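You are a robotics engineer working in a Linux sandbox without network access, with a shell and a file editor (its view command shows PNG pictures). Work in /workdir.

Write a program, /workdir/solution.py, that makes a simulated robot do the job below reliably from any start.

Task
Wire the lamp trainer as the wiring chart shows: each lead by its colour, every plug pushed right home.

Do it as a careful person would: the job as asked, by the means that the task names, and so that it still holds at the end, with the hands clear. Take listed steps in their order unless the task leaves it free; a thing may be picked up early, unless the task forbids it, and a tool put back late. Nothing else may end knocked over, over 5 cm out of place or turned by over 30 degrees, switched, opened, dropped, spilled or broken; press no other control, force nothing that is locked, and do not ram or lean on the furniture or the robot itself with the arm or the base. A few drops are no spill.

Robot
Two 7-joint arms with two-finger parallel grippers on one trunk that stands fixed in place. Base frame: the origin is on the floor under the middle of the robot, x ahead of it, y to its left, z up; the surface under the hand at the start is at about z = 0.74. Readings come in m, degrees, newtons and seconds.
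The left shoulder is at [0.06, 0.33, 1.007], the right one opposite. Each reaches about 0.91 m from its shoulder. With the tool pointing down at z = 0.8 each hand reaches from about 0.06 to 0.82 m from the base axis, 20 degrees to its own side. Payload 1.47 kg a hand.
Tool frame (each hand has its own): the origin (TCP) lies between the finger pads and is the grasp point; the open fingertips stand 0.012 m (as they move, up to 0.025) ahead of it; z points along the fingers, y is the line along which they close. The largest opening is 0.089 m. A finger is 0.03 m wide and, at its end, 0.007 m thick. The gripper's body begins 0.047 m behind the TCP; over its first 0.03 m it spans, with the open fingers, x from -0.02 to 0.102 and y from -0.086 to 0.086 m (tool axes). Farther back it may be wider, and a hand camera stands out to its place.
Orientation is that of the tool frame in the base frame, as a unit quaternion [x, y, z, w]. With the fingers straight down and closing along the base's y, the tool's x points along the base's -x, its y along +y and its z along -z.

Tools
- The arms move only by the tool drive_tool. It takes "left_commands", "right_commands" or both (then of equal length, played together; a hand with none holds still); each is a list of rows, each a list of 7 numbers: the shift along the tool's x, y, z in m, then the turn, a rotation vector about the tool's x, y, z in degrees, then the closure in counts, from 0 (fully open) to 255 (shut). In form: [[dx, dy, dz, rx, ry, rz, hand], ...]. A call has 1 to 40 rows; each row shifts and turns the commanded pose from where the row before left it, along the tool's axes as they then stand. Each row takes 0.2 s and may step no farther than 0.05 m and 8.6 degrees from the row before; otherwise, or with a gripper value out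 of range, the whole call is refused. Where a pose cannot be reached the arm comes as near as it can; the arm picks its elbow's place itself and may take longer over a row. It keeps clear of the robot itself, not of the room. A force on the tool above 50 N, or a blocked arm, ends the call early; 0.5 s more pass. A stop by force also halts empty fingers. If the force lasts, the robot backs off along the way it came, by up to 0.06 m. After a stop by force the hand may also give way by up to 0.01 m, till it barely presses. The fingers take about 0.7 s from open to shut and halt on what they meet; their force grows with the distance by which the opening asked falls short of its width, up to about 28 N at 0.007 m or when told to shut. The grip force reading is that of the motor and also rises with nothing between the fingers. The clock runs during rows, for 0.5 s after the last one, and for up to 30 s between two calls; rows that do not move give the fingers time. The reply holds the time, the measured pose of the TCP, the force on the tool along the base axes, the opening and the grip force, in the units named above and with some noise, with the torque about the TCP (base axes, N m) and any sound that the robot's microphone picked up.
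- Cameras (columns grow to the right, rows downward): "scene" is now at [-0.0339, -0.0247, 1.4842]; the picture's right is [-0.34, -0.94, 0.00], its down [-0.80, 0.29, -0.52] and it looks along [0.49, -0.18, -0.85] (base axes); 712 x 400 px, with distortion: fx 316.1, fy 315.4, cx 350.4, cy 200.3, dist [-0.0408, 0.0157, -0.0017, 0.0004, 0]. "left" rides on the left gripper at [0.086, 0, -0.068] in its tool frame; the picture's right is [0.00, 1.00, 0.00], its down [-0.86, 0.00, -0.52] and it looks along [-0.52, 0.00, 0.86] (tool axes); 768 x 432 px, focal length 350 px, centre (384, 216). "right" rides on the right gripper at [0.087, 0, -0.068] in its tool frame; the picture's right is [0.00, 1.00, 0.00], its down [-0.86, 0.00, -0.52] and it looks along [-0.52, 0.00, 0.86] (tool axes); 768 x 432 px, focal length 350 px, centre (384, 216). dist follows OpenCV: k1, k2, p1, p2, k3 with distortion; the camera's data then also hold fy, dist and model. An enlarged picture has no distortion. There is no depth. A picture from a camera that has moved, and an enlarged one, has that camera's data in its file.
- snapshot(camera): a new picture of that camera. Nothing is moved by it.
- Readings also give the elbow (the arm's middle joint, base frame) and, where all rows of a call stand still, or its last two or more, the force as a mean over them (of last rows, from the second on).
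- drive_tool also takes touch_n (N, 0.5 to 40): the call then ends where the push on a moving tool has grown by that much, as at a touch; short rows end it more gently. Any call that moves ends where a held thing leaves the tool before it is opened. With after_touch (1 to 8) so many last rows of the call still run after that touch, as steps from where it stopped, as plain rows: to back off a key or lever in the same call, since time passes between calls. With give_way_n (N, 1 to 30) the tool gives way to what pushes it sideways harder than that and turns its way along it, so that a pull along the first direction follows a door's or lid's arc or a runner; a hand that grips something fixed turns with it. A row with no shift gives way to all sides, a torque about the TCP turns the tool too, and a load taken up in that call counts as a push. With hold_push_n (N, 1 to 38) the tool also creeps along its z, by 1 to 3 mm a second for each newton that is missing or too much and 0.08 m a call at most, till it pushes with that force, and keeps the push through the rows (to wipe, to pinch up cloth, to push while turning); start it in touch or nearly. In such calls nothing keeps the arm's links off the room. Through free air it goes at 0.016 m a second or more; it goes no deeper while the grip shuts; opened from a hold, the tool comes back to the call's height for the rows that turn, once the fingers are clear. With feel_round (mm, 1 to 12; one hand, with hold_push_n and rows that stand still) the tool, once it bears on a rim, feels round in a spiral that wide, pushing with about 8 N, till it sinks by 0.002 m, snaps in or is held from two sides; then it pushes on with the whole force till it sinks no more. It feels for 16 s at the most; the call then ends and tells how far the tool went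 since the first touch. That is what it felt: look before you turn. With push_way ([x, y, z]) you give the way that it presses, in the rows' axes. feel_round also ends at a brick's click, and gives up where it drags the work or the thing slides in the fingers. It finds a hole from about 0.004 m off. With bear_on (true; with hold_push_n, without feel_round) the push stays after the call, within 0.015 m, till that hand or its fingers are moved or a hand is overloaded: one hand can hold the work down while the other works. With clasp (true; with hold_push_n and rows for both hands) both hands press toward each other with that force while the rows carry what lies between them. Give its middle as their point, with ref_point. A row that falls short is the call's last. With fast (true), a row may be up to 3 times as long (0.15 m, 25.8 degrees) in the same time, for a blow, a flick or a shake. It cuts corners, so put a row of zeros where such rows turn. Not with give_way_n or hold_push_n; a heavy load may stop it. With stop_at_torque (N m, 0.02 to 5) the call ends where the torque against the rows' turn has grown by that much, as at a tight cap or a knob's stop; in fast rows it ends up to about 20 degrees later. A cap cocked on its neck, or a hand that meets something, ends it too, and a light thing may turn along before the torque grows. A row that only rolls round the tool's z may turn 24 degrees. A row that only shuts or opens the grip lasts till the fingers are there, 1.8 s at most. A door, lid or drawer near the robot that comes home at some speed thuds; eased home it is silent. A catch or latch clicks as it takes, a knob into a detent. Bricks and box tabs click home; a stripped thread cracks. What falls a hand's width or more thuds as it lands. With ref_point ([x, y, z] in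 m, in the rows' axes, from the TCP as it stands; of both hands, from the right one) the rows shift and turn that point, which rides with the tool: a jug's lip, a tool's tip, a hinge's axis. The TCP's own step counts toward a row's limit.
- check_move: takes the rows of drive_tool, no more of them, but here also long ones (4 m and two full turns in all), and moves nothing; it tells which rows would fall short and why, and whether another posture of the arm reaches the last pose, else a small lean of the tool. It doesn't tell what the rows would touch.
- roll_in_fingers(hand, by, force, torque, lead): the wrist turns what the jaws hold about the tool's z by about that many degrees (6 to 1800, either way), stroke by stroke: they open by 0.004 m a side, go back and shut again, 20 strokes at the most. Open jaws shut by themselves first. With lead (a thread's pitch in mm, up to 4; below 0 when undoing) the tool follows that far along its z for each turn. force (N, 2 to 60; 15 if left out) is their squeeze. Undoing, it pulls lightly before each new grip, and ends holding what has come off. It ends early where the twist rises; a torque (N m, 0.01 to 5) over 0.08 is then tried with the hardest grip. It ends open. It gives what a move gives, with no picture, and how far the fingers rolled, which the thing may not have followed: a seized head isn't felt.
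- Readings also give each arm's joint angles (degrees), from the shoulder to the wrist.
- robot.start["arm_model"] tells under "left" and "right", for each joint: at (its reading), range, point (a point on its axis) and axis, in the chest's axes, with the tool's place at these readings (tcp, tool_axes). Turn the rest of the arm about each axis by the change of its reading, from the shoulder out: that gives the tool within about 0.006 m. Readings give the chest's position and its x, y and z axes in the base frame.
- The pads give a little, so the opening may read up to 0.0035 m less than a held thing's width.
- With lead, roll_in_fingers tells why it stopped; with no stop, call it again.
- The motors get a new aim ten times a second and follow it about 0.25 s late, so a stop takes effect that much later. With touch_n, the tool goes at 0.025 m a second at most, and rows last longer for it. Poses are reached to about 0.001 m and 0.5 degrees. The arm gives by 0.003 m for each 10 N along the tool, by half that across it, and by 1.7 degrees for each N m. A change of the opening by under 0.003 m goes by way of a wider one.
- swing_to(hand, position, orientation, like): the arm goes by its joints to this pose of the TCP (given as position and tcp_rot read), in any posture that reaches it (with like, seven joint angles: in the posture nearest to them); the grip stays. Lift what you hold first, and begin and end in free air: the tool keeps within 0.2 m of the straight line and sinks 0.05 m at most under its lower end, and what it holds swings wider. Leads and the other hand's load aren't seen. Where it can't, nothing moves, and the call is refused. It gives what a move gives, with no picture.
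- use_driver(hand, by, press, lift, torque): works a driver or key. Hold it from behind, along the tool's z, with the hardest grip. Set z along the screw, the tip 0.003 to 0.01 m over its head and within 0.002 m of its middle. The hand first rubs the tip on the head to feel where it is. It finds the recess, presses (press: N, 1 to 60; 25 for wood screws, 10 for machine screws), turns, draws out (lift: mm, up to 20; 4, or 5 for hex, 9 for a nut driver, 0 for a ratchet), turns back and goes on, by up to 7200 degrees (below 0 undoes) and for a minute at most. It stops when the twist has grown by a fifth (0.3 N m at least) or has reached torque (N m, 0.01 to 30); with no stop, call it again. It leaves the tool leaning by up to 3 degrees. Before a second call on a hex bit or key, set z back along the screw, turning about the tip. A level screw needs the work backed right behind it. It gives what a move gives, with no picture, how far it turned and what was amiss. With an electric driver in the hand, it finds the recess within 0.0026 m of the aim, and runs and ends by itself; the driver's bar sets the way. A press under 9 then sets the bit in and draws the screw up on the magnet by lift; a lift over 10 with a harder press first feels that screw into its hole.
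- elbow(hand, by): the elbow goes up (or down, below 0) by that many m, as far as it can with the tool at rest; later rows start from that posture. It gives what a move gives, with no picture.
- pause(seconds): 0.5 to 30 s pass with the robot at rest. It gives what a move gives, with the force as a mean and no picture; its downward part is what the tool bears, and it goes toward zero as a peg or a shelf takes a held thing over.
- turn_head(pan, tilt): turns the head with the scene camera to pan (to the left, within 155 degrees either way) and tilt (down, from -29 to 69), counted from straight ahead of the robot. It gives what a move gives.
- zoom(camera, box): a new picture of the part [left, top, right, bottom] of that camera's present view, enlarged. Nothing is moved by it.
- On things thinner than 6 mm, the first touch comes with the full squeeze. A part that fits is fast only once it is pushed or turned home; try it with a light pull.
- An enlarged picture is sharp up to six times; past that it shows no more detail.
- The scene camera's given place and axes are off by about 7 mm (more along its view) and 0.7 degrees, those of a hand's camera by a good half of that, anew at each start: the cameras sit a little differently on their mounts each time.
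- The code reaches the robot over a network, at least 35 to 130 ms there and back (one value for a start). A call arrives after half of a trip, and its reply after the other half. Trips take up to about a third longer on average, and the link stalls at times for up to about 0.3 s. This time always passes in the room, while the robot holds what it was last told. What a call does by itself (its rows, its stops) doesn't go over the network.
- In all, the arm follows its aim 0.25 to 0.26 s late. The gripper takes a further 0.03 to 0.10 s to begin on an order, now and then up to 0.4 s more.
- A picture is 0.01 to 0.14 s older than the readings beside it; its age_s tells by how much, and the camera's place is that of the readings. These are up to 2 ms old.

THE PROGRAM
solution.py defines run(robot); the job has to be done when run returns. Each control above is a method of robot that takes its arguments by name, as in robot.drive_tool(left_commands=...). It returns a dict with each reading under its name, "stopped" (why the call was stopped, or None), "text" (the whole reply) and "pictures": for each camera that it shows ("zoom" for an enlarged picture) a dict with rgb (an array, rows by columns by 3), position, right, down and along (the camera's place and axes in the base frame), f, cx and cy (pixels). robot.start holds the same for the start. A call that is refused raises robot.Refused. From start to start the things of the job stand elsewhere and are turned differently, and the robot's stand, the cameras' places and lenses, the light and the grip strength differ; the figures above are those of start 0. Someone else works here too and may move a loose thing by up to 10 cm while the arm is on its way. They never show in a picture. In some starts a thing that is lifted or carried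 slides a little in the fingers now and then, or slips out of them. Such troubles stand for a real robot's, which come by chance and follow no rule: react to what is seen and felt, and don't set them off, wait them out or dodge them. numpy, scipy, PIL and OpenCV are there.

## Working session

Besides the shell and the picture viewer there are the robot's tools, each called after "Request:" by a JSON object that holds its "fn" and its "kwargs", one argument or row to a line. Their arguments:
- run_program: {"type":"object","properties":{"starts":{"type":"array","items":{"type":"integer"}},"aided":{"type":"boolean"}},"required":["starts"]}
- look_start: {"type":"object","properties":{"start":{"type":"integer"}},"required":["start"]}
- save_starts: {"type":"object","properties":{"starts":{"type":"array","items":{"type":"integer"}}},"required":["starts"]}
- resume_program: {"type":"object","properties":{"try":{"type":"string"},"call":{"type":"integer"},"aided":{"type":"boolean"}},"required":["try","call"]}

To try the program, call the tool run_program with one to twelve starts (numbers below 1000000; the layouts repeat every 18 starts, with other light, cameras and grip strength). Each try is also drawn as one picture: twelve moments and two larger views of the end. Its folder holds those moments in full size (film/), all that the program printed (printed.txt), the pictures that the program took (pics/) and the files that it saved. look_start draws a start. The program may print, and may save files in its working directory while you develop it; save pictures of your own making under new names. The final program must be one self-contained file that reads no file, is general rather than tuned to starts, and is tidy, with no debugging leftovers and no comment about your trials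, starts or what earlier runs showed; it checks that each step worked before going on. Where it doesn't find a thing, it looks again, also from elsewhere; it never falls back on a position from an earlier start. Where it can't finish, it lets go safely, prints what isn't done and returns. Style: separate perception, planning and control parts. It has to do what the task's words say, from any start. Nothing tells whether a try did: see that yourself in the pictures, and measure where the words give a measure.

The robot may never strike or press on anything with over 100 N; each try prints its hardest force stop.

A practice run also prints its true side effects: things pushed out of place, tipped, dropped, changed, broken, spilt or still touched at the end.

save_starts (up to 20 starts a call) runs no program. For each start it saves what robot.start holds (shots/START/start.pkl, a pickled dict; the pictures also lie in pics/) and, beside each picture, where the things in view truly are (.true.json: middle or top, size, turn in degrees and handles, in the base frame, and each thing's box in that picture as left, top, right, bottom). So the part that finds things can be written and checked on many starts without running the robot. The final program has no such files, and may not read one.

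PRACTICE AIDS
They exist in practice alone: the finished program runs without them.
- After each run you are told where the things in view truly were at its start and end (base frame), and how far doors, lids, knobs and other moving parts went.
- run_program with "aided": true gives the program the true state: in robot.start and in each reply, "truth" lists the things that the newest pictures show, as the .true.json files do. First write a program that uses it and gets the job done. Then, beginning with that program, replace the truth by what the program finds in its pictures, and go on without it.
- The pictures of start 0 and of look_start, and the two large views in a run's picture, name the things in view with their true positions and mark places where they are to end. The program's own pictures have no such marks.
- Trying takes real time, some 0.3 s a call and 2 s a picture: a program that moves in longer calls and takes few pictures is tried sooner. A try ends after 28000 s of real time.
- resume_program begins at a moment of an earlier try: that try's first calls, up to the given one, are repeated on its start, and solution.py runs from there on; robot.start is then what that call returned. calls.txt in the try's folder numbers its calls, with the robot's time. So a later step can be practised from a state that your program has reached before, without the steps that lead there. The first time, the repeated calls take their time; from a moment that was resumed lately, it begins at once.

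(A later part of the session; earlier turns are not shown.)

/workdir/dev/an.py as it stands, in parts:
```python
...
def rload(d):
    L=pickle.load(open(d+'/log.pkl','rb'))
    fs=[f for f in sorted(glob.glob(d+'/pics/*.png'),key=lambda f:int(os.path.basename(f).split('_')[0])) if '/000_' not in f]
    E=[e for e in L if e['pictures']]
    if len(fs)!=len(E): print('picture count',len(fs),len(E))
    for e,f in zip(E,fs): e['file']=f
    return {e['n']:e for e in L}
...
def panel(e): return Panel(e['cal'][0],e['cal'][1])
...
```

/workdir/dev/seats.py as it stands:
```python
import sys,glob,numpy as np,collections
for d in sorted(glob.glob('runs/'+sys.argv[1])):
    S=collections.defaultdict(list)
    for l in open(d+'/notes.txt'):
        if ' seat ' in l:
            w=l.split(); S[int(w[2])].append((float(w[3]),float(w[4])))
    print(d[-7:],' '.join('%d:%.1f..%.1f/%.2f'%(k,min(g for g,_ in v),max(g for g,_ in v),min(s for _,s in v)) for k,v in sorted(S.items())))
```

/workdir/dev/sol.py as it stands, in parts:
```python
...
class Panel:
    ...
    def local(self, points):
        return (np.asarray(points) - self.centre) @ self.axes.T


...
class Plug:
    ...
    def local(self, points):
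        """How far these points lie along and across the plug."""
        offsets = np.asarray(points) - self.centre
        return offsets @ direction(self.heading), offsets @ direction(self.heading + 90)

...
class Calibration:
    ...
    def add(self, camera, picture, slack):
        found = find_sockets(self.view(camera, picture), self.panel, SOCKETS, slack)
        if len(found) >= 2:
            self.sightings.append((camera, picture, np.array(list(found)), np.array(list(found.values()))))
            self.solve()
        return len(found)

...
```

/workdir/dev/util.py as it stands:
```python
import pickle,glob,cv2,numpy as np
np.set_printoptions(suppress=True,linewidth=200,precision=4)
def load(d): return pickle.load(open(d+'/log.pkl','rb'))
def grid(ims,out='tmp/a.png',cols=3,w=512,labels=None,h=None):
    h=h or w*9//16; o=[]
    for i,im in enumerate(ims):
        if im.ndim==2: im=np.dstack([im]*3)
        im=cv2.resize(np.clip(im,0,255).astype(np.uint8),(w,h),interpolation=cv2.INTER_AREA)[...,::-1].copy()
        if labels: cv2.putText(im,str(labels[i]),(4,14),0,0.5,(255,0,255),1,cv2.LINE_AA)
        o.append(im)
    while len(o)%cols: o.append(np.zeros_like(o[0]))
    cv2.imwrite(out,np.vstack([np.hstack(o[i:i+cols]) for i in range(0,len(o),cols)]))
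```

```bash
cd /workdir && ./py dev/an.py 010_start1 213 253 | cut -c1-330; grep -n -i "force" runs/010_start1/calls.txt | head; ls runs/010_start1
```

```text
213 check_move ['every row is in reach']
214 drive_tool pick/move/follow r 19 349.8 [-185.   160.2   49.5] [ 40.1  20.3 -12.7] F [0.3, 0.1, 0.0] w 0.034 J [51, -15, -44, 162, -61, 10, -159] []
215 zoom 
216 drive_tool place/move/follow r 7 352.1 [-187.4  157.4    8.4] [ 41.6  19.9 -13. ] F [-1.1, -0.9, 0.3] w 0.034 J [45, 2, -42, 155, -89, -4, -131] []
217 drive_tool place/move/follow r 3 353.3 [-186.2  158.3    9.1] [ 41.7  20.  -13.1] F [0.7, 0.2, 0.6] w 0.034 J [45, 1, -42, 156, -88, -4, -132] []
218 drive_tool place/move/follow r 3 354.4 [-186.4  158.3    7.2] [ 42.1  20.  -13.1] F [0.6, -0.1, -0.2] w 0.034 J [45, 2, -42, 155, -92, -4, -128] []
219 drive_tool pick/lower/follow r 3 356.1 [-187.   157.1  -10.5] [ 42.2  19.8 -12.9] F [-0.5, -0.6, -0.2] w 0.034 J [22, 8, -16, 146, -127, -5, -90] []
220 drive_tool move_plug/pick/shut r 2 357.2 [-187.4  155.6   -7.5] [ 42.2  19.9 -13.2] F [-0.3, -0.4, 0.3] w 0.0 J [24, 8, -18, 146, -125, -5, -92] ['stops so far: 1, the hardest at 50 N', 'stopped in row 1 (right hand): the force on the tool passed its limit at 50 N (the readings are from after the stop); the commanded pose is
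221 drive_tool work/let_go/release r 2 358.6 [-188.3  155.6   -7.3] [ 42.1  20.1 -13.1] F [0.0, 1.1, -0.6] w 0.0247 J [23, 8, -18, 146, -126, -5, -92] ['stops so far: 1, the hardest at 50 N']
222 drive_tool let_go/retreat/follow r 3 360.1 [-189.3  176.8   39.8] [ 42.2  20.  -13. ] F [0.1, 0.5, -0.5] w 0.0247 J [51, -16, -47, 164, -69, 9, -155] ['stops so far: 1, the hardest at 50 N']
223 drive_tool work/park/follow r 17 364.1 [-352.6  267.1  267.8] [-40.    0.    0.3] F [0.2, -0.4, 0.5] w 0.0247 J [30, -47, -30, 136, -21, 88, -131] ['stops so far: 1, the hardest at 50 N']
224 zoom 
225 zoom 
226 zoom 
227 check_move ['every row is in reach']
228 drive_tool pick/move/follow r 20 372.3 [-192.2  150.7   48.7] [ 47.5  19.8 -13.1] F [0.8, -0.3, 0.3] w 0.0339 J [70, -20, -66, 159, -68, 13, -165] ['stops so far: 1, the hardest at 50 N']
229 zoom 
230 drive_tool place/move/follow r 7 374.8 [-192.2  151.3    8.1] [ 47.5  19.8 -13.2] F [0.5, -0.6, -0.2] w 0.0339 J [70, 3, -68, 160, -58, -9, -168] ['stops so far: 1, the hardest at 50 N']
231 drive_tool pick/lower/follow r 3 376.5 [-192.3  151.4  -10. ] [ 47.5  19.8 -13.1] F [0.0, -0.3, 0.8] w 0.0339 J [63, 12, -60, 160, -55, -17, -167] ['stops so far: 1, the hardest at 50 N']
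232 drive_tool move_plug/pick/shut r 2 377.9 [-192.3  149.5   -6. ] [ 47.4  20.1 -13.4] F [-0.5, -1.0, 12.2] w 0.0001 J [64, 10, -61, 160, -55, -16, -168] ['stops so far: 1, the hardest at 50 N']
233 drive_tool work/let_go/release r 2 379.9 [-192.6  149.5   -5.6] [ 47.4  20.1 -13.4] F [0.2, -0.4, 1.0] w 0.0246 J [64, 10, -61, 160, -55, -16, -168] ['stops so far: 1, the hardest at 50 N']
234 drive_tool let_go/retreat/follow r 3 381.9 [-194.8  172.6   34.5] [ 47.3  20.  -13.1] F [0.0, -0.5, 0.7] w 0.0246 J [98, 20, -101, 153, -104, -26, -118] ['stops so far: 1, the hardest at 50 N']
235 drive_tool work/park/follow r 18 386.1 [-348.1  269.9  266.2] [-39.7   0.2  -0.2] F [0.0, -0.3, 0.0] w 0.0246 J [66, 46, -123, 118, -143, -90, -26] ['stops so far: 1, the hardest at 50 N']
236 swing_to run/run/work r 0 391.7 [-349.7  269.2  264.9] [-39.9  -0.1   0.1] F [-0.5, 0.9, 0.5] w 0.0246 J [30, -48, -30, 136, -22, 88, -130] ['stops so far: 1, the hardest at 50 N']
237 zoom 
238 zoom 
239 zoom 
240 check_move ['every row is in reach']
241 drive_tool pick/move/follow r 20 400.1 [-193.9  146.4   49.5] [ 46.1  19.9 -13.1] F [-0.5, -0.3, 0.1] w 0.034 J [68, -17, -65, 159, -65, 12, -165] ['stops so far: 1, the hardest at 50 N']
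242 zoom 
243 drive_tool place/move/follow r 7 402.4 [-191.3  148.3    7.9] [ 46.1  19.9 -13.1] F [-0.7, -0.2, 0.3] w 0.034 J [70, 4, -67, 160, -60, -9, -163] ['stops so far: 1, the hardest at 50 N']
244 drive_tool pick/lower/follow r 3 404.1 [-191.2  148.1  -10.2] [ 45.9  20.  -13.2] F [0.4, 0.1, 0.0] w 0.034 J [66, 14, -64, 158, -61, -18, -159] ['stops so far: 1, the hardest at 50 N']
245 drive_tool move_plug/pick/shut r 2 405.6 [-191.1  146.    -6.1] [ 45.7  20.1 -13.5] F [0.5, -0.2, 10.4] w 0.0 J [67, 13, -65, 158, -61, -17, -159] ['stops so far: 1, the hardest at 50 N']
246 drive_tool work/let_go/release r 2 407.2 [-191.3  145.9   -5.7] [ 45.7  20.1 -13.5] F [0.2, 0.2, 0.4] w 0.0249 J [68, 13, -65, 158, -61, -17, -159] ['stops so far: 1, the hardest at 50 N']
247 drive_tool let_go/retreat/follow r 3 408.4 [-192.1  168.5   34.7] [ 45.8  19.9 -13.1] F [-0.9, 0.0, 0.9] w 0.0249 J [73, -22, -72, 161, -81, 15, -152] ['stops so far: 1, the hardest at 50 N']
248 drive_tool work/park/follow r 18 412.6 [-347.6  270.   264.9] [-39.9  -0.    0.1] F [0.2, 0.1, 0.2] w 0.0249 J [38, -52, -33, 136, -26, 90, -124] ['stops so far: 1, the hardest at 50 N']
249 zoom 
250 zoom 
251 zoom 
252 check_move ['every row is in reach']
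253 check_move ['every row is in reach']
calls.txt
film
film.png
log.pkl
notes.txt
pics
printed.txt
solution.py
```

```bash
cd /workdir && ./py dev/an.py 010_start4 214 250 | cut -c1-420
```

```text
214 drive_tool lay_anew/move/follow r 33 379.4 [232.5  63.1  25.4] [ 4.4 12.5  0.1] F [-0.4, -0.2, -0.8] w 0.012 J [54, 65, 22, 46, -33, 67, -110] []
215 zoom 
216 drive_tool place/move/follow r 5 381.1 [228.   47.4  24.9] [ 4.5 12.   0.1] F [0.6, -0.5, 1.5] w 0.012 J [54, 68, 22, 41, -32, 68, -112] []
217 drive_tool place/move/follow r 3 382.3 [230.2  47.2  25. ] [ 4.5 12.   0.1] F [-0.7, -0.4, 0.3] w 0.012 J [54, 69, 22, 40, -32, 69, -113] []
218 drive_tool place/move/follow r 3 383.5 [229.4  48.3  25.1] [ 5.  11.9  0.1] F [-0.6, -0.3, 0.7] w 0.012 J [54, 68, 22, 42, -33, 68, -113] []
219 drive_tool lay_anew/insert/push r 4 396.1 [229.5  32.1  23.3] [ 5.1 11.8  0.1] F [-3.4, 0.9, -1.6] w 0.012 J [57, 77, 20, 23, -31, 75, -118] ['right hand out of reach, approached as far as the arm can: row 4 (row 4: the arm is stretched; short by 0.0 m and 0.0 degrees)']
220 drive_tool lay_anew/insert/release r 2 397.5 [228.8  29.6  25. ] [ 5.1 12.3  0. ] F [-0.3, -0.4, 0.3] w 0.0249 J [57, 77, 20, 23, -31, 75, -118] []
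221 drive_tool insert/retreat/follow r 3 398.8 [228.1  38.9  72.9] [ 5.1 12.3 -0.1] F [1.3, 0.5, 0.8] w 0.0249 J [58, 70, 15, 29, -25, 76, -118] []
222 drive_tool work/park/follow r 18 399.7 [228.1  39.7  85.1] [ 4.6 12.3  0.1] F [0.1, 0.2, 0.4] w 0.0249 J [59, 71, 12, 23, -22, 80, -119] ['right hand out of reach, approached as far as the arm can: row 1 (row 1: the arm is stretched; short by 0.025 m and 0.0 degrees)']
223 swing_to run/run/work r 0 402.9 [-466.7  217.7  264.6] [-40.2   0.2   0.2] F [0.1, -0.1, 0.1] w 0.0249 J [30, -48, -29, 137, -22, 88, -130] []
224 zoom 
225 zoom 
226 zoom 
227 drive_tool take_in_socket/move/follow l 6 407.5 [228.8  96.3 122.2] [ 4.6 11.7  0.3] F [0.4, -0.4, 0.2] w 0.025 J [32, -34, -27, 158, -26, 44, -151] []
228 drive_tool place/move/follow l 11 410.3 [229.9  38.4  50.7] [ 4.6 11.8 -0. ] F [-0.6, 0.3, 0.4] w 0.025 J [39, -9, -37, 153, -17, 23, -159] []
229 drive_tool place/move/follow l 3 411.5 [229.9  39.6  52.7] [ 4.6 11.8 -0. ] F [0.3, -0.7, 0.2] w 0.025 J [38, -10, -37, 154, -18, 23, -158] []
230 drive_tool take_in_socket/lower/follow l 3 413.7 [231.2  35.5  24.2] [ 4.6 12.2 -0. ] F [0.5, 0.4, 0.2] w 0.025 J [41, -3, -39, 154, -11, 16, -163] []
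231 drive_tool press_home/take_in_socket/shut l 2 414.9 [231.   34.5  24.1] [ 4.6 12.3 -0. ] F [2.0, -0.7, -0.4] w 0.012 J [41, -2, -39, 154, -11, 16, -164] []
232 drive_tool work/press_home/push l 4 416.3 [230.5  19.1  26.1] [ 4.6 11.8 -0. ] F [-9.9, -0.7, 10.0] w 0.0 J [41, 0, -38, 151, -4, 17, -169] []
233 drive_tool work/press_home/release l 2 418.3 [230.6  19.1  26.9] [ 4.6 11.8 -0. ] F [-0.6, 0.3, 0.0] w 0.025 J [41, 0, -38, 151, -4, 17, -169] []
234 drive_tool press_home/retreat/follow l 3 419.5 [231.4  27.5  73.7] [ 4.6 12.1 -0.1] F [0.2, -0.4, 0.5] w 0.025 J [38, -11, -36, 150, -17, 28, -159] []
235 drive_tool work/park/follow l 9 422.1 [332.6 151.3 264.4] [40.1  0.4  0.1] F [0.3, 0.0, 0.2] w 0.025 J [20, -44, -24, 137, -17, 85, -136] []
236 zoom 
237 zoom 
238 zoom 
239 drive_tool take_in_socket/move/follow l 6 426.8 [227.2  95.1 123.2] [ 4.5 11.7  0.2] F [0.1, 0.9, 0.2] w 0.025 J [33, -34, -28, 158, -26, 44, -150] []
240 drive_tool place/move/follow l 11 429.6 [225.   40.9  52.1] [ 4.6 12.1 -0.1] F [-0.2, -0.6, 0.1] w 0.025 J [40, -10, -38, 154, -18, 23, -157] []
241 drive_tool place/move/follow l 3 430.8 [230.6  40.7  50.6] [ 4.6 11.9 -0.1] F [1.1, -0.3, 0.7] w 0.025 J [40, -10, -39, 154, -18, 23, -158] []
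242 drive_tool place/move/follow l 3 432.0 [230.2  40.6  53.1] [ 4.5 12.   0.3] F [-0.4, 0.1, -0.2] w 0.025 J [40, -10, -38, 154, -20, 24, -157] []
243 drive_tool place/move/follow l 3 433.2 [229.9  39.4  52.1] [ 4.6 12.   0.3] F [0.9, -0.7, 0.5] w 0.025 J [40, -10, -38, 154, -19, 23, -157] []
244 drive_tool take_in_socket/lower/follow l 3 435.4 [228.6  34.1  24. ] [ 4.7 11.9 -0.3] F [0.2, 0.2, -0.2] w 0.025 J [43, -2, -40, 154, -9, 16, -164] []
245 drive_tool press_home/take_in_socket/shut l 2 436.6 [228.5  34.2  24.5] [ 4.7 11.9 -0.3] F [-1.2, -0.9, 1.5] w 0.0002 J [43, -2, -40, 154, -10, 16, -164] []
246 drive_tool work/let_go/release l 2 437.8 [228.6  34.2  23.3] [ 4.7 11.9 -0.3] F [-0.2, -0.3, 0.0] w 0.0247 J [43, -2, -40, 154, -9, 16, -164] []
247 drive_tool let_go/retreat/follow l 3 439.0 [228.6  46.7  70.4] [ 4.6 12.1 -0.1] F [-0.6, 0.2, -0.8] w 0.0247 J [38, -15, -36, 154, -22, 28, -155] []
248 drive_tool work/park/follow l 9 441.4 [332.3 150.8 264.3] [40.1 -0.2 -0.3] F [-0.7, 0.3, 0.3] w 0.0247 J [22, -45, -25, 137, -17, 86, -135] []
249 zoom 
250 zoom 
```

```bash
cd /workdir && ./py dev/an.py 010_start11 268 292 | cut -c1-420; ./py dev/an.py 010_start1 320 352 | cut -c1-420 | grep -v zoom; cat runs/010_start1/printed.txt | tail -20
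```

```text
268 zoom 
269 drive_tool lay_anew/move/follow r 33 453.5 [128.5  60.3  21.7] [-12.4  12.    0.2] F [0.2, 0.1, 0.1] w 0.012 J [48, 65, 14, 45, -25, 67, -105] []
270 zoom 
271 drive_tool place/move/follow r 5 455.2 [128.5  46.6  23. ] [-12.4  12.    0.2] F [0.1, 0.3, 0.9] w 0.012 J [48, 68, 14, 39, -25, 70, -107] []
272 drive_tool place/move/follow r 3 456.4 [128.4  47.8  23.2] [-12.4  12.    0.2] F [0.6, 0.0, 0.2] w 0.012 J [48, 68, 14, 39, -25, 70, -107] []
273 drive_tool place/move/follow r 3 457.6 [127.4  47.5  22.1] [-12.4  12.    0.2] F [0.0, -0.6, -0.8] w 0.012 J [48, 68, 14, 40, -25, 69, -107] []
274 drive_tool lay_anew/insert/push r 4 476.2 [127.6  30.   22.3] [-12.3  11.7   0.3] F [-4.9, 2.6, -0.1] w 0.012 J [48, 75, 13, 27, -24, 74, -111] ['right hand out of reach, approached as far as the arm can: row 4 (row 4: the arm is stretched; short by 0.0 m and 0.0 degrees)', 'the right tool went since the first touch: [0.0002, -0.0001, 0.0]']
275 drive_tool lay_anew/insert/release r 2 477.8 [127.5  29.6  22.5] [-12.3  11.6   0.3] F [0.7, -0.1, -0.8] w 0.025 J [48, 75, 13, 27, -24, 74, -111] []
276 drive_tool insert/retreat/follow r 3 479.0 [126.4  38.2  71.3] [-12.2  12.2  -0.1] F [-0.7, 0.0, -0.8] w 0.025 J [52, 71, -1, 26, -10, 78, -114] []
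277 drive_tool work/park/follow r 17 479.8 [126.4  37.8  71.6] [-12.3  12.2   0.1] F [0.7, 0.4, -0.9] w 0.025 J [52, 71, -1, 26, -10, 78, -114] ['right hand out of reach, approached as far as the arm can: row 1 (row 1: the arm is stretched; short by 0.036 m and 0.0 degrees)']
278 swing_to run/run/work r 0 482.9 [-534.1  119.   263.9] [-40.   -0.1   0.2] F [0.5, 0.2, -0.2] w 0.025 J [30, -48, -30, 136, -21, 88, -130] []
279 zoom 
280 zoom 
281 zoom 
282 drive_tool take_in_socket/move/follow l 8 487.5 [126.4  98.4 123.6] [-12.3  11.8  -0.2] F [-0.1, -0.3, 0.4] w 0.0249 J [92, -38, -75, 137, -50, 52, -145] []
283 drive_tool place/move/follow l 11 490.3 [125.2  39.8  53.2] [-12.2  12.   -0.3] F [0.9, 0.0, 0.0] w 0.0249 J [118, -38, -103, 128, -58, 44, -141] []
284 drive_tool place/move/follow l 3 491.5 [128.2  38.1  52.5] [-12.7  12.    0.1] F [0.1, 0.9, 0.0] w 0.0249 J [118, -38, -104, 127, -58, 44, -142] []
285 drive_tool place/move/follow l 3 492.7 [127.3  37.6  51.4] [-12.7  12.    0.2] F [0.9, 0.1, -0.6] w 0.0249 J [119, -39, -104, 127, -58, 44, -141] []
286 drive_tool place/move/follow l 3 493.9 [127.3  37.5  52.5] [-12.7  12.    0.2] F [0.2, 0.1, 1.0] w 0.0249 J [119, -38, -104, 127, -58, 44, -141] []
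287 drive_tool take_in_socket/lower/follow l 3 496.1 [129.   31.7  22.7] [-12.7  12.    0.1] F [0.8, 0.7, -0.4] w 0.0249 J [124, -41, -110, 126, -63, 42, -139] []
288 drive_tool press_home/take_in_socket/shut l 2 497.3 [128.6  31.8  22.8] [-12.8  12.    0.1] F [-0.3, -1.3, -0.5] w 0.0122 J [124, -41, -110, 126, -63, 42, -139] []
289 drive_tool work/press_home/push l 4 498.6 [127.9  25.1  22.3] [-12.7  11.    0.2] F [-15.8, 3.9, 7.0] w 0.0122 J [126, -43, -111, 124, -62, 44, -140] ['heard: snap']
290 drive_tool work/press_home/release l 2 500.3 [127.9  25.2  22.3] [-12.6  10.9   0. ] F [-0.6, -0.1, 0.3] w 0.0247 J [125, -43, -111, 124, -62, 44, -140] []
291 drive_tool press_home/retreat/follow l 3 501.4 [128.3  28.7  71.8] [-12.7  11.8   0.4] F [0.4, -0.8, 0.9] w 0.0247 J [118, -39, -101, 125, -56, 48, -143] []
292 drive_tool work/park/follow l 11 504.2 [248.2 286.9 259.1] [39.9  0.7 -0.7] F [0.2, -0.3, -0.5] w 0.0247 J [49, -59, -39, 136, -33, 94, -117] []
320 drive_tool plug_in/move/follow r 15 548.7 [-25.3  61.9  22.4] [ 7.8 11.8 -0.2] F [-0.2, 0.4, 0.3] w 0.0121 J [59, 19, -25, 128, 5, 24, -156] ['stops so far: 1, the hardest at 50 N']
322 drive_tool place/move/follow r 5 550.5 [-24.6  50.3  22.2] [ 7.8 11.8 -0.2] F [-0.8, 0.7, 0.4] w 0.0121 J [58, 20, -24, 126, 6, 25, -157] ['stops so far: 1, the hardest at 50 N']
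323 drive_tool place/move/follow r 3 551.6 [-25.9  47.9  23.5] [ 7.4 11.9  0.3] F [-0.7, 0.2, 0.2] w 0.0121 J [57, 20, -24, 126, 6, 25, -157] ['stops so far: 1, the hardest at 50 N']
324 drive_tool plug_in/insert/push r 4 557.2 [-25.1  28.9  26.2] [ 8.   9.1 -0.2] F [-1.4, 0.0, -1.9] w 0.0121 J [53, 23, -21, 119, 8, 32, -160] ['the right tool went since the first touch: [0.0102, 0.0019, 0.0026]', 'stops so far: 1, the hardest at 50 N', 'stopped in row 4 (right hand): it sank and bears again, or is held from two sides; the commanded pose is now the measured one']
325 drive_tool plug_in/insert/release r 2 558.3 [-25.2  28.8  26.3] [ 8.   9.1 -0.2] F [0.3, -0.8, 0.4] w 0.025 J [53, 23, -21, 119, 8, 32, -160] ['stops so far: 1, the hardest at 50 N']
326 drive_tool insert/retreat/follow r 3 559.5 [-25.   37.2  75.5] [ 8.   9.1 -0.2] F [-0.2, 0.6, 0.5] w 0.025 J [54, 16, -22, 119, 3, 38, -157] ['stops so far: 1, the hardest at 50 N']
327 drive_tool work/park/follow r 12 562.6 [-348.9  270.3  265.8] [-39.9  -0.1   0.1] F [-0.2, -0.8, 0.4] w 0.025 J [29, -48, -29, 136, -21, 88, -130] ['stops so far: 1, the hardest at 50 N']
331 drive_tool take_in_socket/move/follow r 9 568.7 [-27.4  96.  123.4] [ 7.1 11.6 -0.1] F [-0.8, 0.9, -0.2] w 0.025 J [57, 0, -21, 130, -9, 40, -145] ['stops so far: 1, the hardest at 50 N']
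332 drive_tool place/move/follow r 11 571.5 [-26.3  39.1  52.2] [ 7.1 11.6 -0.1] F [-0.8, -0.5, 0.8] w 0.025 J [54, 18, -22, 123, 2, 30, -155] ['stops so far: 1, the hardest at 50 N']
333 drive_tool place/move/follow r 3 572.6 [-25.3  39.3  52.2] [ 7.1 11.6 -0.1] F [0.2, -0.1, 0.0] w 0.025 J [54, 18, -22, 123, 2, 31, -155] ['stops so far: 1, the hardest at 50 N']
334 drive_tool take_in_socket/lower/follow r 3 574.8 [-26.   32.8  23.7] [ 7.1 11.6 -0.1] F [0.0, -0.6, 0.5] w 0.025 J [52, 22, -20, 122, 4, 27, -156] ['stops so far: 1, the hardest at 50 N']
335 drive_tool press_home/take_in_socket/shut r 2 576.0 [-25.5  32.8  23.8] [ 7.3 11.6 -0. ] F [0.3, 1.4, -0.5] w 0.0119 J [52, 22, -20, 122, 4, 27, -156] ['stops so far: 1, the hardest at 50 N']
336 drive_tool work/press_home/push r 4 577.3 [-25.1  30.8  21.1] [ 7.6 10.4 -0.3] F [-17.6, -4.8, 6.0] w 0.0119 J [51, 23, -19, 120, 5, 29, -158] ['stops so far: 1, the hardest at 50 N']
337 drive_tool work/press_home/release r 2 579.4 [-25.4  30.9  22.1] [ 7.5 10.3 -0.2] F [0.2, 0.1, -0.8] w 0.025 J [51, 23, -19, 120, 5, 29, -157] ['stops so far: 1, the hardest at 50 N']
338 drive_tool press_home/retreat/follow r 3 581.3 [-26.5  31.7  71.9] [ 7.5 11.9  0.1] F [0.7, 0.1, 0.6] w 0.025 J [52, 16, -20, 121, 1, 33, -155] ['stops so far: 1, the hardest at 50 N']
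339 drive_tool press_home/retreat/follow r 1 582.1 [-24.3  39.7  71.3] [ 7.5 10.4 -0.6] F [0.9, 0.5, 0.7] w 0.025 J [52, 16, -20, 121, 0, 35, -154] ['stops so far: 1, the hardest at 50 N']
340 drive_tool work/park/follow r 12 585.0 [-348.5  268.6  269. ] [-40.1   0.   -0.1] F [0.3, 0.0, 0.7] w 0.025 J [28, -47, -28, 136, -20, 88, -131] ['stops so far: 1, the hardest at 50 N']
344 drive_tool take_in_socket/move/follow r 9 590.1 [-24.1  96.  119.3] [ 7.4 11.7  0. ] F [-0.2, 0.7, -0.5] w 0.025 J [55, 1, -19, 130, -8, 39, -145] ['stops so far: 1, the hardest at 50 N']
345 drive_tool place/move/follow r 11 592.9 [-25.8  37.4  49.7] [ 7.4 11.8  0. ] F [-0.5, -0.2, 0.2] w 0.025 J [52, 18, -20, 123, 2, 30, -155] ['stops so far: 1, the hardest at 50 N']
346 drive_tool place/move/follow r 3 594.1 [-25.9  37.7  52.1] [ 7.8 12.4 -0. ] F [-0.3, -0.2, -0.2] w 0.025 J [52, 17, -20, 123, 1, 29, -155] ['stops so far: 1, the hardest at 50 N']
347 drive_tool take_in_socket/lower/follow r 3 596.2 [-24.3  31.7  22.3] [ 7.8 12.4 -0. ] F [0.1, 0.0, -0.3] w 0.025 J [50, 22, -18, 122, 3, 26, -156] ['stops so far: 1, the hardest at 50 N']
348 drive_tool press_home/take_in_socket/shut r 2 597.4 [-24.6  31.7  22.3] [ 7.8 12.4 -0. ] F [-0.7, -1.5, 0.6] w 0.0123 J [50, 22, -18, 122, 3, 26, -156] ['stops so far: 1, the hardest at 50 N']
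349 drive_tool work/press_home/push r 4 598.8 [-25.   24.9  21.9] [ 7.8 11.4 -0.4] F [-15.3, -5.4, 6.3] w 0.0123 J [49, 23, -17, 120, 3, 28, -156] ['heard: snap', 'stops so far: 1, the hardest at 50 N']
350 drive_tool work/press_home/release r 2 600.4 [-25.1  25.   21.9] [ 7.8 11.2 -0.4] F [-0.1, -0.1, -0.6] w 0.0253 J [49, 23, -17, 120, 3, 28, -156] ['stops so far: 1, the hardest at 50 N']
351 drive_tool press_home/retreat/follow r 3 601.6 [-24.7  27.   71.4] [ 7.9 11.9  0.1] F [-0.2, 0.0, 0.4] w 0.0253 J [50, 17, -18, 120, 0, 34, -155] ['stops so far: 1, the hardest at 50 N']
352 drive_tool press_home/retreat/follow r 1 602.3 [-24.4  35.   71.6] [ 7.8 11.9 -0.4] F [-0.2, 0.2, 0.3] w 0.0253 J [51, 16, -18, 121, -1, 33, -153] ['stops so far: 1, the hardest at 50 N']
[55] Setback: the left hand was held up: stopped in row 2 (left hand): the held thing left the tool; the commanded pose is now the meas
[67] Setback: the left hand was held up: stopped in row 2 (left hand): the held thing left the tool; the commanded pose is now the meas
[220] Setback: the grip on the green plug is 0.0 m wide.
[232] Setback: the grip on the green plug is 0.0001 m wide.
[245] Setback: the grip on the green plug is 0.0 m wide.
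[286] Setback: the green plug has slid in the fingers.
[416] Wired as the chart shows.
```

```bash
cd /workdir && sed -n '322,327p;335,337p' runs/010_start1/calls.txt | cut -c1-200; grep -il "moved\|someone\|slip" runs/010_*/printed.txt; python3 dev/seats.py '010_*' | cut -c1-200 | head -40
```

```text
322 550.5 s drive_tool
323 551.6 s drive_tool
324 557.2 s drive_tool
325 558.3 s drive_tool
326 559.5 s drive_tool
327 562.6 s drive_tool
335 576.0 s drive_tool
336 577.3 s drive_tool
337 579.4 s drive_tool
_start0 1:-0.8..-0.8/0.80 2:-0.5..-0.2/0.86 3:-0.8..-0.5/0.80 4:-2.0..-2.0/0.56 5:-0.5..-0.2/0.80 6:-0.5..-0.2/0.72 7:-0.5..-0.2/0.85 8:-0.2..-0.2/0.80 9:-0.5..-0.2/0.72 10:-2.0..-2.0/0.59
_start1 1:-0.8..-0.8/0.80 2:-0.8..-0.5/0.86 3:-0.8..-0.8/0.80 4:-2.0..-2.0/0.54 5:-0.8..-0.5/0.82 6:-1.0..7.0/0.72 7:-0.8..-0.5/0.85 8:-0.8..-0.5/0.80 9:-0.8..-0.8/0.72 10:-2.0..-2.0/0.58
start10 1:-1.2..-1.2/0.78 2:-0.8..-0.5/0.83 3:-1.0..-1.0/0.77 4:-2.0..-2.0/0.56 5:-0.5..-0.5/0.78 6:-0.5..-0.5/0.71 7:-0.2..-0.2/0.84 8:-0.5..-0.2/0.79 9:-0.5..-0.2/0.72 10:-2.0..-1.8/0.57
start11 1:-1.2..-1.2/0.77 2:-0.8..-0.5/0.83 3:-0.2..6.0/0.76 4:-2.0..-2.0/0.54 5:-0.8..-0.2/0.79 6:-0.8..-0.5/0.71 7:-0.5..-0.5/0.84 8:-0.5..-0.2/0.79 9:-0.5..-0.5/0.72 10:-2.0..-2.0/0.53
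start13 1:-1.5..-1.2/0.75 2:-1.0..-0.8/0.82 3:-1.2..-1.0/0.75 4:-2.0..-2.0/0.51 5:-0.8..-0.5/0.77 6:-0.8..-0.8/0.70 7:-0.8..-0.5/0.83 8:-0.8..-0.5/0.78 9:-0.5..-0.5/0.71 10:-2.0..-2.0/0.54
start14 1:-0.8..-0.8/0.79 2:-0.8..-0.5/0.85 3:-0.5..-0.5/0.79 4:-2.0..-2.0/0.58 5:-0.8..-0.5/0.81 6:-0.8..-0.8/0.72 7:-0.8..-0.5/0.85 8:-0.5..-0.5/0.80 9:-0.5..-0.5/0.73 10:-2.0..-2.0/0.60
_start4 1:-1.0..8.5/0.77 2:-0.8..-0.5/0.85 3:-1.0..-1.0/0.78 4:-2.0..-2.0/0.54 5:-0.8..-0.5/0.81 6:-0.8..-0.5/0.73 7:-0.8..-0.5/0.86 8:-0.8..-0.5/0.81 9:-0.5..-0.5/0.74 10:-2.0..-2.0/0.59
_start5 1:-0.5..-0.5/0.78 2:-0.5..-0.5/0.85 3:-0.5..-0.5/0.78 4:-2.0..-2.0/0.55 5:-0.8..-0.5/0.81 6:-0.8..-0.5/0.72 7:-0.5..-0.2/0.86 8:-0.8..-0.5/0.80 9:-0.8..-0.5/0.73 10:-2.0..-2.0/0.57
_start6 1:-2.0..-2.0/0.75 2:-2.0..-0.5/0.85 3:-2.0..-1.0/0.78 4:-2.0..-2.0/0.46 5:-2.0..-0.5/0.81 6:-1.5..-0.2/0.72 7:-1.5..-0.5/0.86 8:-1.2..-0.5/0.81 9:-1.0..-0.2/0.74 10:-2.0..-2.0/0.62
_start7 1:-0.8..-0.8/0.80 2:-0.8..-0.5/0.86 3:-0.8..-0.8/0.79 4:-2.0..-2.0/0.57 5:-0.8..-0.5/0.81 6:-0.5..-0.5/0.73 7:0.5..0.8/0.87 8:-0.5..-0.5/0.81 9:-0.8..-0.5/0.74 10:-2.0..-2.0/0.59
_start8 1:-1.0..-0.5/0.78 2:-0.5..-0.2/0.85 3:-0.5..-0.5/0.79 4:-2.0..-2.0/0.57 5:-0.5..-0.5/0.81 6:-0.8..-0.5/0.73 7:-0.5..-0.5/0.86 8:-0.8..-0.5/0.80 9:-0.5..-0.5/0.72 10:-2.0..-2.0/0.60
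_start9 1:-1.0..-1.0/0.80 2:-1.0..-0.8/0.86 3:-1.2..-1.0/0.79 4:-2.0..-2.0/0.57 5:-0.8..-0.5/0.82 6:-0.8..-0.8/0.72 7:-0.8..-0.8/0.85 8:-1.0..-0.8/0.80 9:-0.8..-0.8/0.73 10:-2.0..-2.0/0.58
```

```bash
cd /workdir && cat > dev/q9.py <<'E'
from an import *
import sys
for d in sorted(glob.glob('runs/'+sys.argv[1])):
    L=rload(d); E=[e for e in L.values() if e.get('truth') and 'cal' in e and e['name']=='zoom' and 'survey' in e['who']]
    e=E[-1]; P=panel(e)
    if len(sys.argv)>2: print(e['truth'])
    out=[]
    for t in e['truth']:
        if 'plug' in t.get('name',''):
            k=[k for k in t if k in('middle','top','position','centre')][0]
            l=P.local(t[k])*1000; out.append((round(5.5-l[0]/51),l[1]-11))
    print(d,' '.join('%d:%.1f'%o for o in sorted(out)))
E
./py dev/q9.py 010_start7 v | cut -c1-1500; ./py dev/q9.py '010_*';  ./py dev/an.py 010_start7 126 134 | cut -c1-400
```

```text
[{'name': 'red patch lead', 'centre': [0.41, 0.233, 0.764], 'corners': [[0.333, 0.24, 0.749], [0.5, 0.166, 0.785], [0.493, 0.268, 0.785], [0.335, 0.262, 0.742]], 'top_z': 0.785}, {'name': 'red test plug', 'centre': [0.525, 0.168, 0.785], 'size': [0.012, 0.012, 0.054], 'yaw': -87.0, 'tilt': 90, 'foot_top_z': [0.779, 0.791]}, {'name': 'red test plug', 'centre': [0.518, 0.27, 0.785], 'size': [0.012, 0.012, 0.054], 'yaw': 90.0, 'tilt': 90, 'foot_top_z': [0.779, 0.791]}, {'name': 'yellow patch lead', 'centre': [0.426, 0.084, 0.759], 'corners': [[0.404, 0.171, 0.75], [0.423, -0.016, 0.758], [0.514, -0.037, 0.785], [0.497, 0.217, 0.785]], 'top_z': 0.785}, {'name': 'yellow test plug', 'centre': [0.522, 0.219, 0.785], 'size': [0.012, 0.012, 0.054], 'yaw': -115.0, 'tilt': 90, 'foot_top_z': [0.779, 0.791]}, {'name': 'yellow test plug', 'centre': [0.539, -0.036, 0.785], 'size': [0.012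, 0.012, 0.054], 'yaw': 117.0, 'tilt': 90, 'foot_top_z': [0.779, 0.791]}, {'name': 'black patch lead', 'centre': [0.446, -0.043, 0.771], 'corners': [[0.443, 0.088, 0.773], [0.462, -0.171, 0.774], [0.526, -0.19, 0.785], [0.504, 0.115, 0.785]], 'top_z': 0.785}, {'name': 'black test plug', 'centre': [0.529, 0.117, 0.785], 'size': [0.012, 0.012, 0.054], 'yaw': -99.0, 'tilt': 90, 'foot_top_z': [0.779, 0.791]}, {'name': 'black test plug', 'centre': [0.551, -0.188, 0.785], 'size': [0.012, 0.012, 0.054], 'yaw': -86.0, 'tilt': 90, 'foot_top_z': [0.779, 0.791]}, {'name': 'blue patch lead', 'centre': [0.429, -0.033, 0.
runs/010_start7 1:-0.8 2:-1.2 3:-0.5 4:-0.8 5:-1.1 6:-0.5 7:0.2 8:-1.2 9:-1.6 10:-0.9 16:11.9
runs/010_start0 1:-0.5 2:-1.1 3:-0.7 4:-1.3 5:-0.8 6:-0.4 7:-1.0 8:-0.6 9:-1.1 10:-0.7 17:-80.8
runs/010_start1 1:-1.2 2:-0.5 3:-0.7 4:-1.0 5:-1.3 6:-1.6 7:-0.8 8:-1.2 9:-1.4 10:-1.7 16:-0.5
runs/010_start10 1:-1.5 2:-1.3 3:-0.9 4:-0.7 5:-0.3 6:-1.1 7:-0.7 8:-0.5 9:-0.1 10:0.1 17:-121.2
runs/010_start11 1:-1.2 2:-1.1 3:-1.1 4:-1.0 5:-1.0 6:-0.9 7:-0.7 8:-0.6 9:-0.6 10:-0.5 17:-136.3
runs/010_start13 1:-1.3 2:-1.2 3:-1.1 4:-1.1 5:-1.0 6:-1.1 7:-1.0 8:-1.9 9:-1.8 10:-1.7 17:-102.8
runs/010_start14 1:-1.1 2:-1.6 3:-1.0 4:-1.4 5:-0.8 6:-1.1 7:-1.6 8:-1.0 9:-1.5 10:-0.8 17:47.8
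runs/010_start4 1:-1.5 2:-1.5 3:-1.4 4:-1.3 5:-1.1 6:-1.0 7:-0.9 8:-0.9 9:-0.8 10:-1.7 17:33.9
runs/010_start5 1:-0.4 2:-0.3 3:-0.3 4:-1.4 5:-1.3 6:-1.3 7:-1.3 8:-1.2 9:-1.3 10:-1.3 16:40.3
runs/010_start6 1:-3.9 2:-3.4 3:-2.8 4:-3.4 5:-2.9 6:-2.3 7:-2.8 8:-2.3 9:-1.7 10:-1.2 17:4.2
runs/010_start7 1:-0.8 2:-1.2 3:-0.5 4:-0.8 5:-1.1 6:-0.5 7:0.2 8:-1.2 9:-1.6 10:-0.9 16:11.9
runs/010_start8 1:-1.4 2:-0.5 3:-0.5 4:-0.6 5:-0.6 6:-0.6 7:-0.7 8:-0.7 9:-0.8 10:-0.8 16:-80.7
runs/010_start9 1:-0.7 2:-1.3 3:-0.8 4:-1.3 5:-0.9 6:-0.4 7:-0.9 8:-0.5 9:-1.0 10:-0.5 17:-1.3
126 zoom 
127 drive_tool place/move/follow r 5 206.4 [-76.8  47.4  21.8] [ 3.9 12.2  0.2] F [-0.3, -0.6, 0.1] w 0.0121 J [32, 19, 2, 124, -15, 26, -137] []
128 drive_tool place/move/follow r 3 207.5 [-76.7  47.2  22.9] [ 3.9 12.2  0.2] F [0.0, -0.3, 0.2] w 0.0121 J [32, 19, 2, 124, -15, 27, -137] []
129 drive_tool plug_in/insert/push r 4 219.3 [-77.6  25.3  22.1] [ 5.2 12.3 -0.6] F [-0.5, 1.0, -1.6] w 0.0121 J [30, 22, 3, 120, -16, 28, -139] ['the right tool went since the first touch: [0.0054, -0.0004, 0.0003]', 'heard: snap', 'stopped in row 4 (right hand): it sank and bears again, or is held from two sides; the commanded pose is now the measured one']
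130 drive_tool plug_in/insert/release r 2 220.5 [-77.6  25.3  22.1] [ 5.2 12.3 -0.6] F [-0.9, -0.5, -0.2] w 0.0249 J [30, 22, 3, 120, -16, 28, -139] []
131 drive_tool insert/retreat/follow r 3 221.7 [-77.4  36.5  72. ] [ 5.2 12.3 -0.6] F [-0.1, -0.6, -0.8] w 0.0249 J [29, 15, 5, 121, -14, 34, -140] []
132 drive_tool work/park/follow r 12 224.6 [-423.   247.2  267. ] [-40.3   0.    0.3] F [0.2, -0.1, 0.0] w 0.0249 J [7, -42, -15, 137, -10, 84, -143] []
133 swing_to run/run/work r 0 225.8 [-425.2  245.8  265.3] [-40.3  -0.    0.1] F [0.4, -0.1, -0.7] w 0.0249 J [30, -48, -30, 136, -22, 88, -130] []
134 zoom 
```

```bash
cd /workdir && grep -E "seat|push|\-\-" runs/010_start6/notes.txt | cut -c1-70 | awk '/seat/{printf "%s:%s ",$3,$4;next}{print ""; printf "%s | ",$0}' | cut -c1-200; cat > dev/q10.py <<'E'
from an import *
import sys
for d in sorted(glob.glob('runs/'+sys.argv[1])):
    L=rload(d); last=None; s=''
    for e in L.values():
        for t in e.get('truth') or []:
            if 'trainer' in t['name'] and 'yaw' in t:
                k=(tuple(t['centre']),t['yaw'])
                if k!=last: s+=' [%d]%s'%(e['n'],k); last=k
    print(d,s)
E
./py dev/q10.py '010_*'
```

```text
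[33] -- plug in green 6 left ([221, 155], 85, 0.99) None None [85.0, 1 | 
[46] push 6 True [ 0.3 -0.8 -0.4] stopped in row 4 (left hand): it san | 6:-0.5 
[52] -- plug in blue 5 left ([253, 92], 83, 1.0) None None [83.0, 12.0 | 
[63] push 5 True [ 0.3 -0.1 -0.3] stopped in row 4 (left hand): it san | 5:-0.5 6:-0.5 
[71] -- plug in black 4 left ([216, 256], 83, 0.88) None None [83.0, 1 | 
[84] push 4 True [ 0.2 -0.3 -1.2] stopped in row 4 (left hand): it san | 4:-2.0 5:-0.5 6:-0.5 
[91] -- plug in yellow 2 left ([194, 201], 83, 1.0) None None [83.0, 1 | 
[102] push 2 True [ 0.2  0.2 -1.4] stopped in row 4 (left hand): it sa | 2:-0.75 4:-2.0 5:-0.5 6:-0.5 
[109] -- move yellow 7 right ([-175, 254], -101, 1.0) None ([-184, 210 | 2:-0.5 4:-2.0 5:-0.5 6:-0.5 
[126] -- plug in yellow 7 right ([-182, 213], -89, 1.0) None None [-89 | 
[138] push 7 True [ 0.1 -1.  -1.2] stopped in row 4 (right hand): it s | 2:-0.5 4:-2.0 5:-0.5 6:-0.25 7:-0.5 
[146] -- plug in blue 8 right ([-280, 132], -68, 1.0) None None [-68.0 | 
[157] push 8 True [ 0.3 -0.6 -0.3] stopped in row 4 (right hand): it s | 2:-0.5 4:-2.0 5:-0.5 8:-0.5 6:-0.25 7:-0.5 
[164] -- plug in green 9 right ([-295, 187], -56, 0.98) None None [-56 | 
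[176] push 9 True [ 0.4 -1.  -0.2] stopped in row 4 (right hand): it s | 2:-0.5 4:-2.0 5:-0.5 8:-0.5 9:-0.5 6:-0.25 7:-0.5 
[183] -- plug in black 10 right ([-237, 291], -110, 0.93) None None [- | 
[194] push 10 True [-0.2 -1.5 -0.5] stopped in row 4 (right hand): it  | 2:-0.5 4:-2.0 5:-0.5 6:-0.25 7:-0.5 8:-0.5 9:-0.5 10:-2.0 
[201] -- move red 1 right ([-317, 62], -86, 1.0) None ([-319, 92], -86 | 2:-0.5 4:-2.0 5:-0.5 6:-0.25 7:-0.5 8:-0.5 9:-0.5 10:-2.0 
[216] -- lay anew red 3 right ([-315, 91], -85, 1.0) None ([-174, 234] | 
[232] push 3 True [ 0.3 -0.6 -1.4] stopped in row 4 (right hand): it s | 2:-0.75 3:-1.0 4:-2.0 5:-0.5 6:-0.25 7:-0.5 8:-0.5 9:-0.25 10:-2.0 
[240] -- plug in red 1 right ([-161, 229], -80, 0.99) None None [-80.0 | 
[253] push 1 True [ 0.5 -0.5  0. ] stopped in row 4 (right hand): it s | 1:-2.0 2:-2.0 3:-2.0 4:-2.0 5:-2.0 6:-1.5 7:-1.5 8:-1.25 9:-1.0 10:-2.0 
runs/010_start0  [1]((0.561, -0.055, 0.807), -93.0)
runs/010_start1  [1]((0.592, -0.012, 0.807), -82.0)
runs/010_start10  [1]((0.516, 0.078, 0.807), -98.0)
runs/010_start11  [1]((0.601, 0.087, 0.807), -102.0)
runs/010_start13  [1]((0.56, 0.071, 0.807), -100.0)
runs/010_start14  [1]((0.536, 0.089, 0.807), -83.0)
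runs/010_start4  [1]((0.551, 0.086, 0.807), -85.0)
runs/010_start5  [1]((0.521, 0.083, 0.807), -81.0)
runs/010_start6  [1]((0.527, 0.079, 0.807), -86.0) [84]((0.528, 0.079, 0.807), -86.0)
runs/010_start7  [1]((0.586, 0.045, 0.807), -86.0)
runs/010_start8  [1]((0.471, -0.039, 0.807), -89.0)
runs/010_start9  [1]((0.634, -0.022, 0.807), -87.0)grep: warning: stray \ before -
grep: warning: stray \ before -
```

```bash
cd /workdir && cat > dev/q11.py <<'E'
from an import *
import sys
for d in sorted(glob.glob('runs/'+sys.argv[1])):
    L=rload(d); first={}; s=set()
    for e in L.values():
        for t in e.get('truth') or []:
            if 'lead' in t['name'] or 'test plug' in t['name']: continue
            c=np.array(t.get('centre') or t.get('top') or [0,0,0])
            fs=first.setdefault(t['name'],[])
            if e['n']<8:
                fs.append(c)
            elif not fs or min(np.linalg.norm(c-f) for f in fs)>0.004: s.add((t['name'],tuple(c)))
    print(d,list(first),s)
E
./py dev/q11.py '010_*' | cut -c1-400; ./py dev/an.py 010_start6 249 256 | cut -c1-400
```

```text
runs/010_start0 ['lamp trainer', 'plug-in lamp'] set()
runs/010_start1 ['lamp trainer', 'plug-in lamp'] set()
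runs/010_start10 ['lamp trainer', 'plug-in lamp'] set()
runs/010_start11 ['lamp trainer', 'plug-in lamp'] set()
runs/010_start13 ['lamp trainer', 'plug-in lamp'] set()
runs/010_start14 ['lamp trainer', 'plug-in lamp'] set()
runs/010_start4 ['lamp trainer', 'plug-in lamp'] set()
runs/010_start5 ['lamp trainer', 'plug-in lamp'] set()
runs/010_start6 ['lamp trainer', 'plug-in lamp'] set()
runs/010_start7 ['lamp trainer', 'plug-in lamp'] set()
runs/010_start8 ['lamp trainer', 'plug-in lamp'] set()
runs/010_start9 ['lamp trainer', 'plug-in lamp'] set()
249 drive_tool place/move/follow r 5 409.6 [230.3  48.9  22.5] [ 4.  11.9  0. ] F [-0.7, 0.9, -0.1] w 0.012 J [51, 64, 27, 51, -38, 66, -106] []
250 drive_tool place/move/follow r 3 410.7 [230.4  47.5  22.9] [ 4.  11.9  0. ] F [0.3, 0.5, -0.1] w 0.012 J [51, 64, 27, 51, -38, 66, -107] []
251 drive_tool place/move/follow r 3 411.9 [228.5  48.3  23.6] [ 4.  11.9  0. ] F [0.3, -0.4, -1.4] w 0.012 J [51, 63, 27, 52, -38, 66, -106] []
252 drive_tool place/move/follow r 3 413.0 [229.5  47.1  22.6] [ 4.  11.9  0. ] F [-0.4, -1.3, -0.3] w 0.012 J [51, 64, 27, 51, -38, 66, -107] []
253 drive_tool plug_in/insert/push r 4 418.1 [230.3  24.2  23.3] [ 4.5 10.4 -1.3] F [-1.3, -1.0, 1.0] w 0.012 J [56, 76, 26, 26, -35, 77, -116] ['right hand out of reach, approached as far as the arm can: row 4 (row 4: the arm is stretched; short by 0.0 m and 0.0 degrees)', 'the right tool went since the first touch: [0.006, 0.0007, 0.0004]', 'heard: snap', 'stopped in row 4 (right hand): it sank 
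254 drive_tool plug_in/insert/release r 2 419.3 [230.3  24.2  23.3] [ 4.5 10.4 -1.3] F [0.2, 0.4, -0.2] w 0.0253 J [56, 76, 26, 26, -35, 77, -116] []
255 drive_tool insert/retreat/follow r 3 420.9 [231.2  32.7  73.3] [ 4.5 10.5 -1.2] F [0.7, 0.7, -0.4] w 0.0253 J [61, 70, 6, 27, -16, 79, -120] []
256 drive_tool work/park/follow r 18 421.6 [230.9  32.5  74.1] [ 4.5 10.5 -1.2] F [-0.3, -0.3, -0.4] w 0.0253 J [61, 70, 6, 27, -16, 79, -119] ['right hand out of reach, approached as far as the arm can: row 1 (row 1: the arm is stretched; short by 0.036 m and 0.0 degrees)']
```

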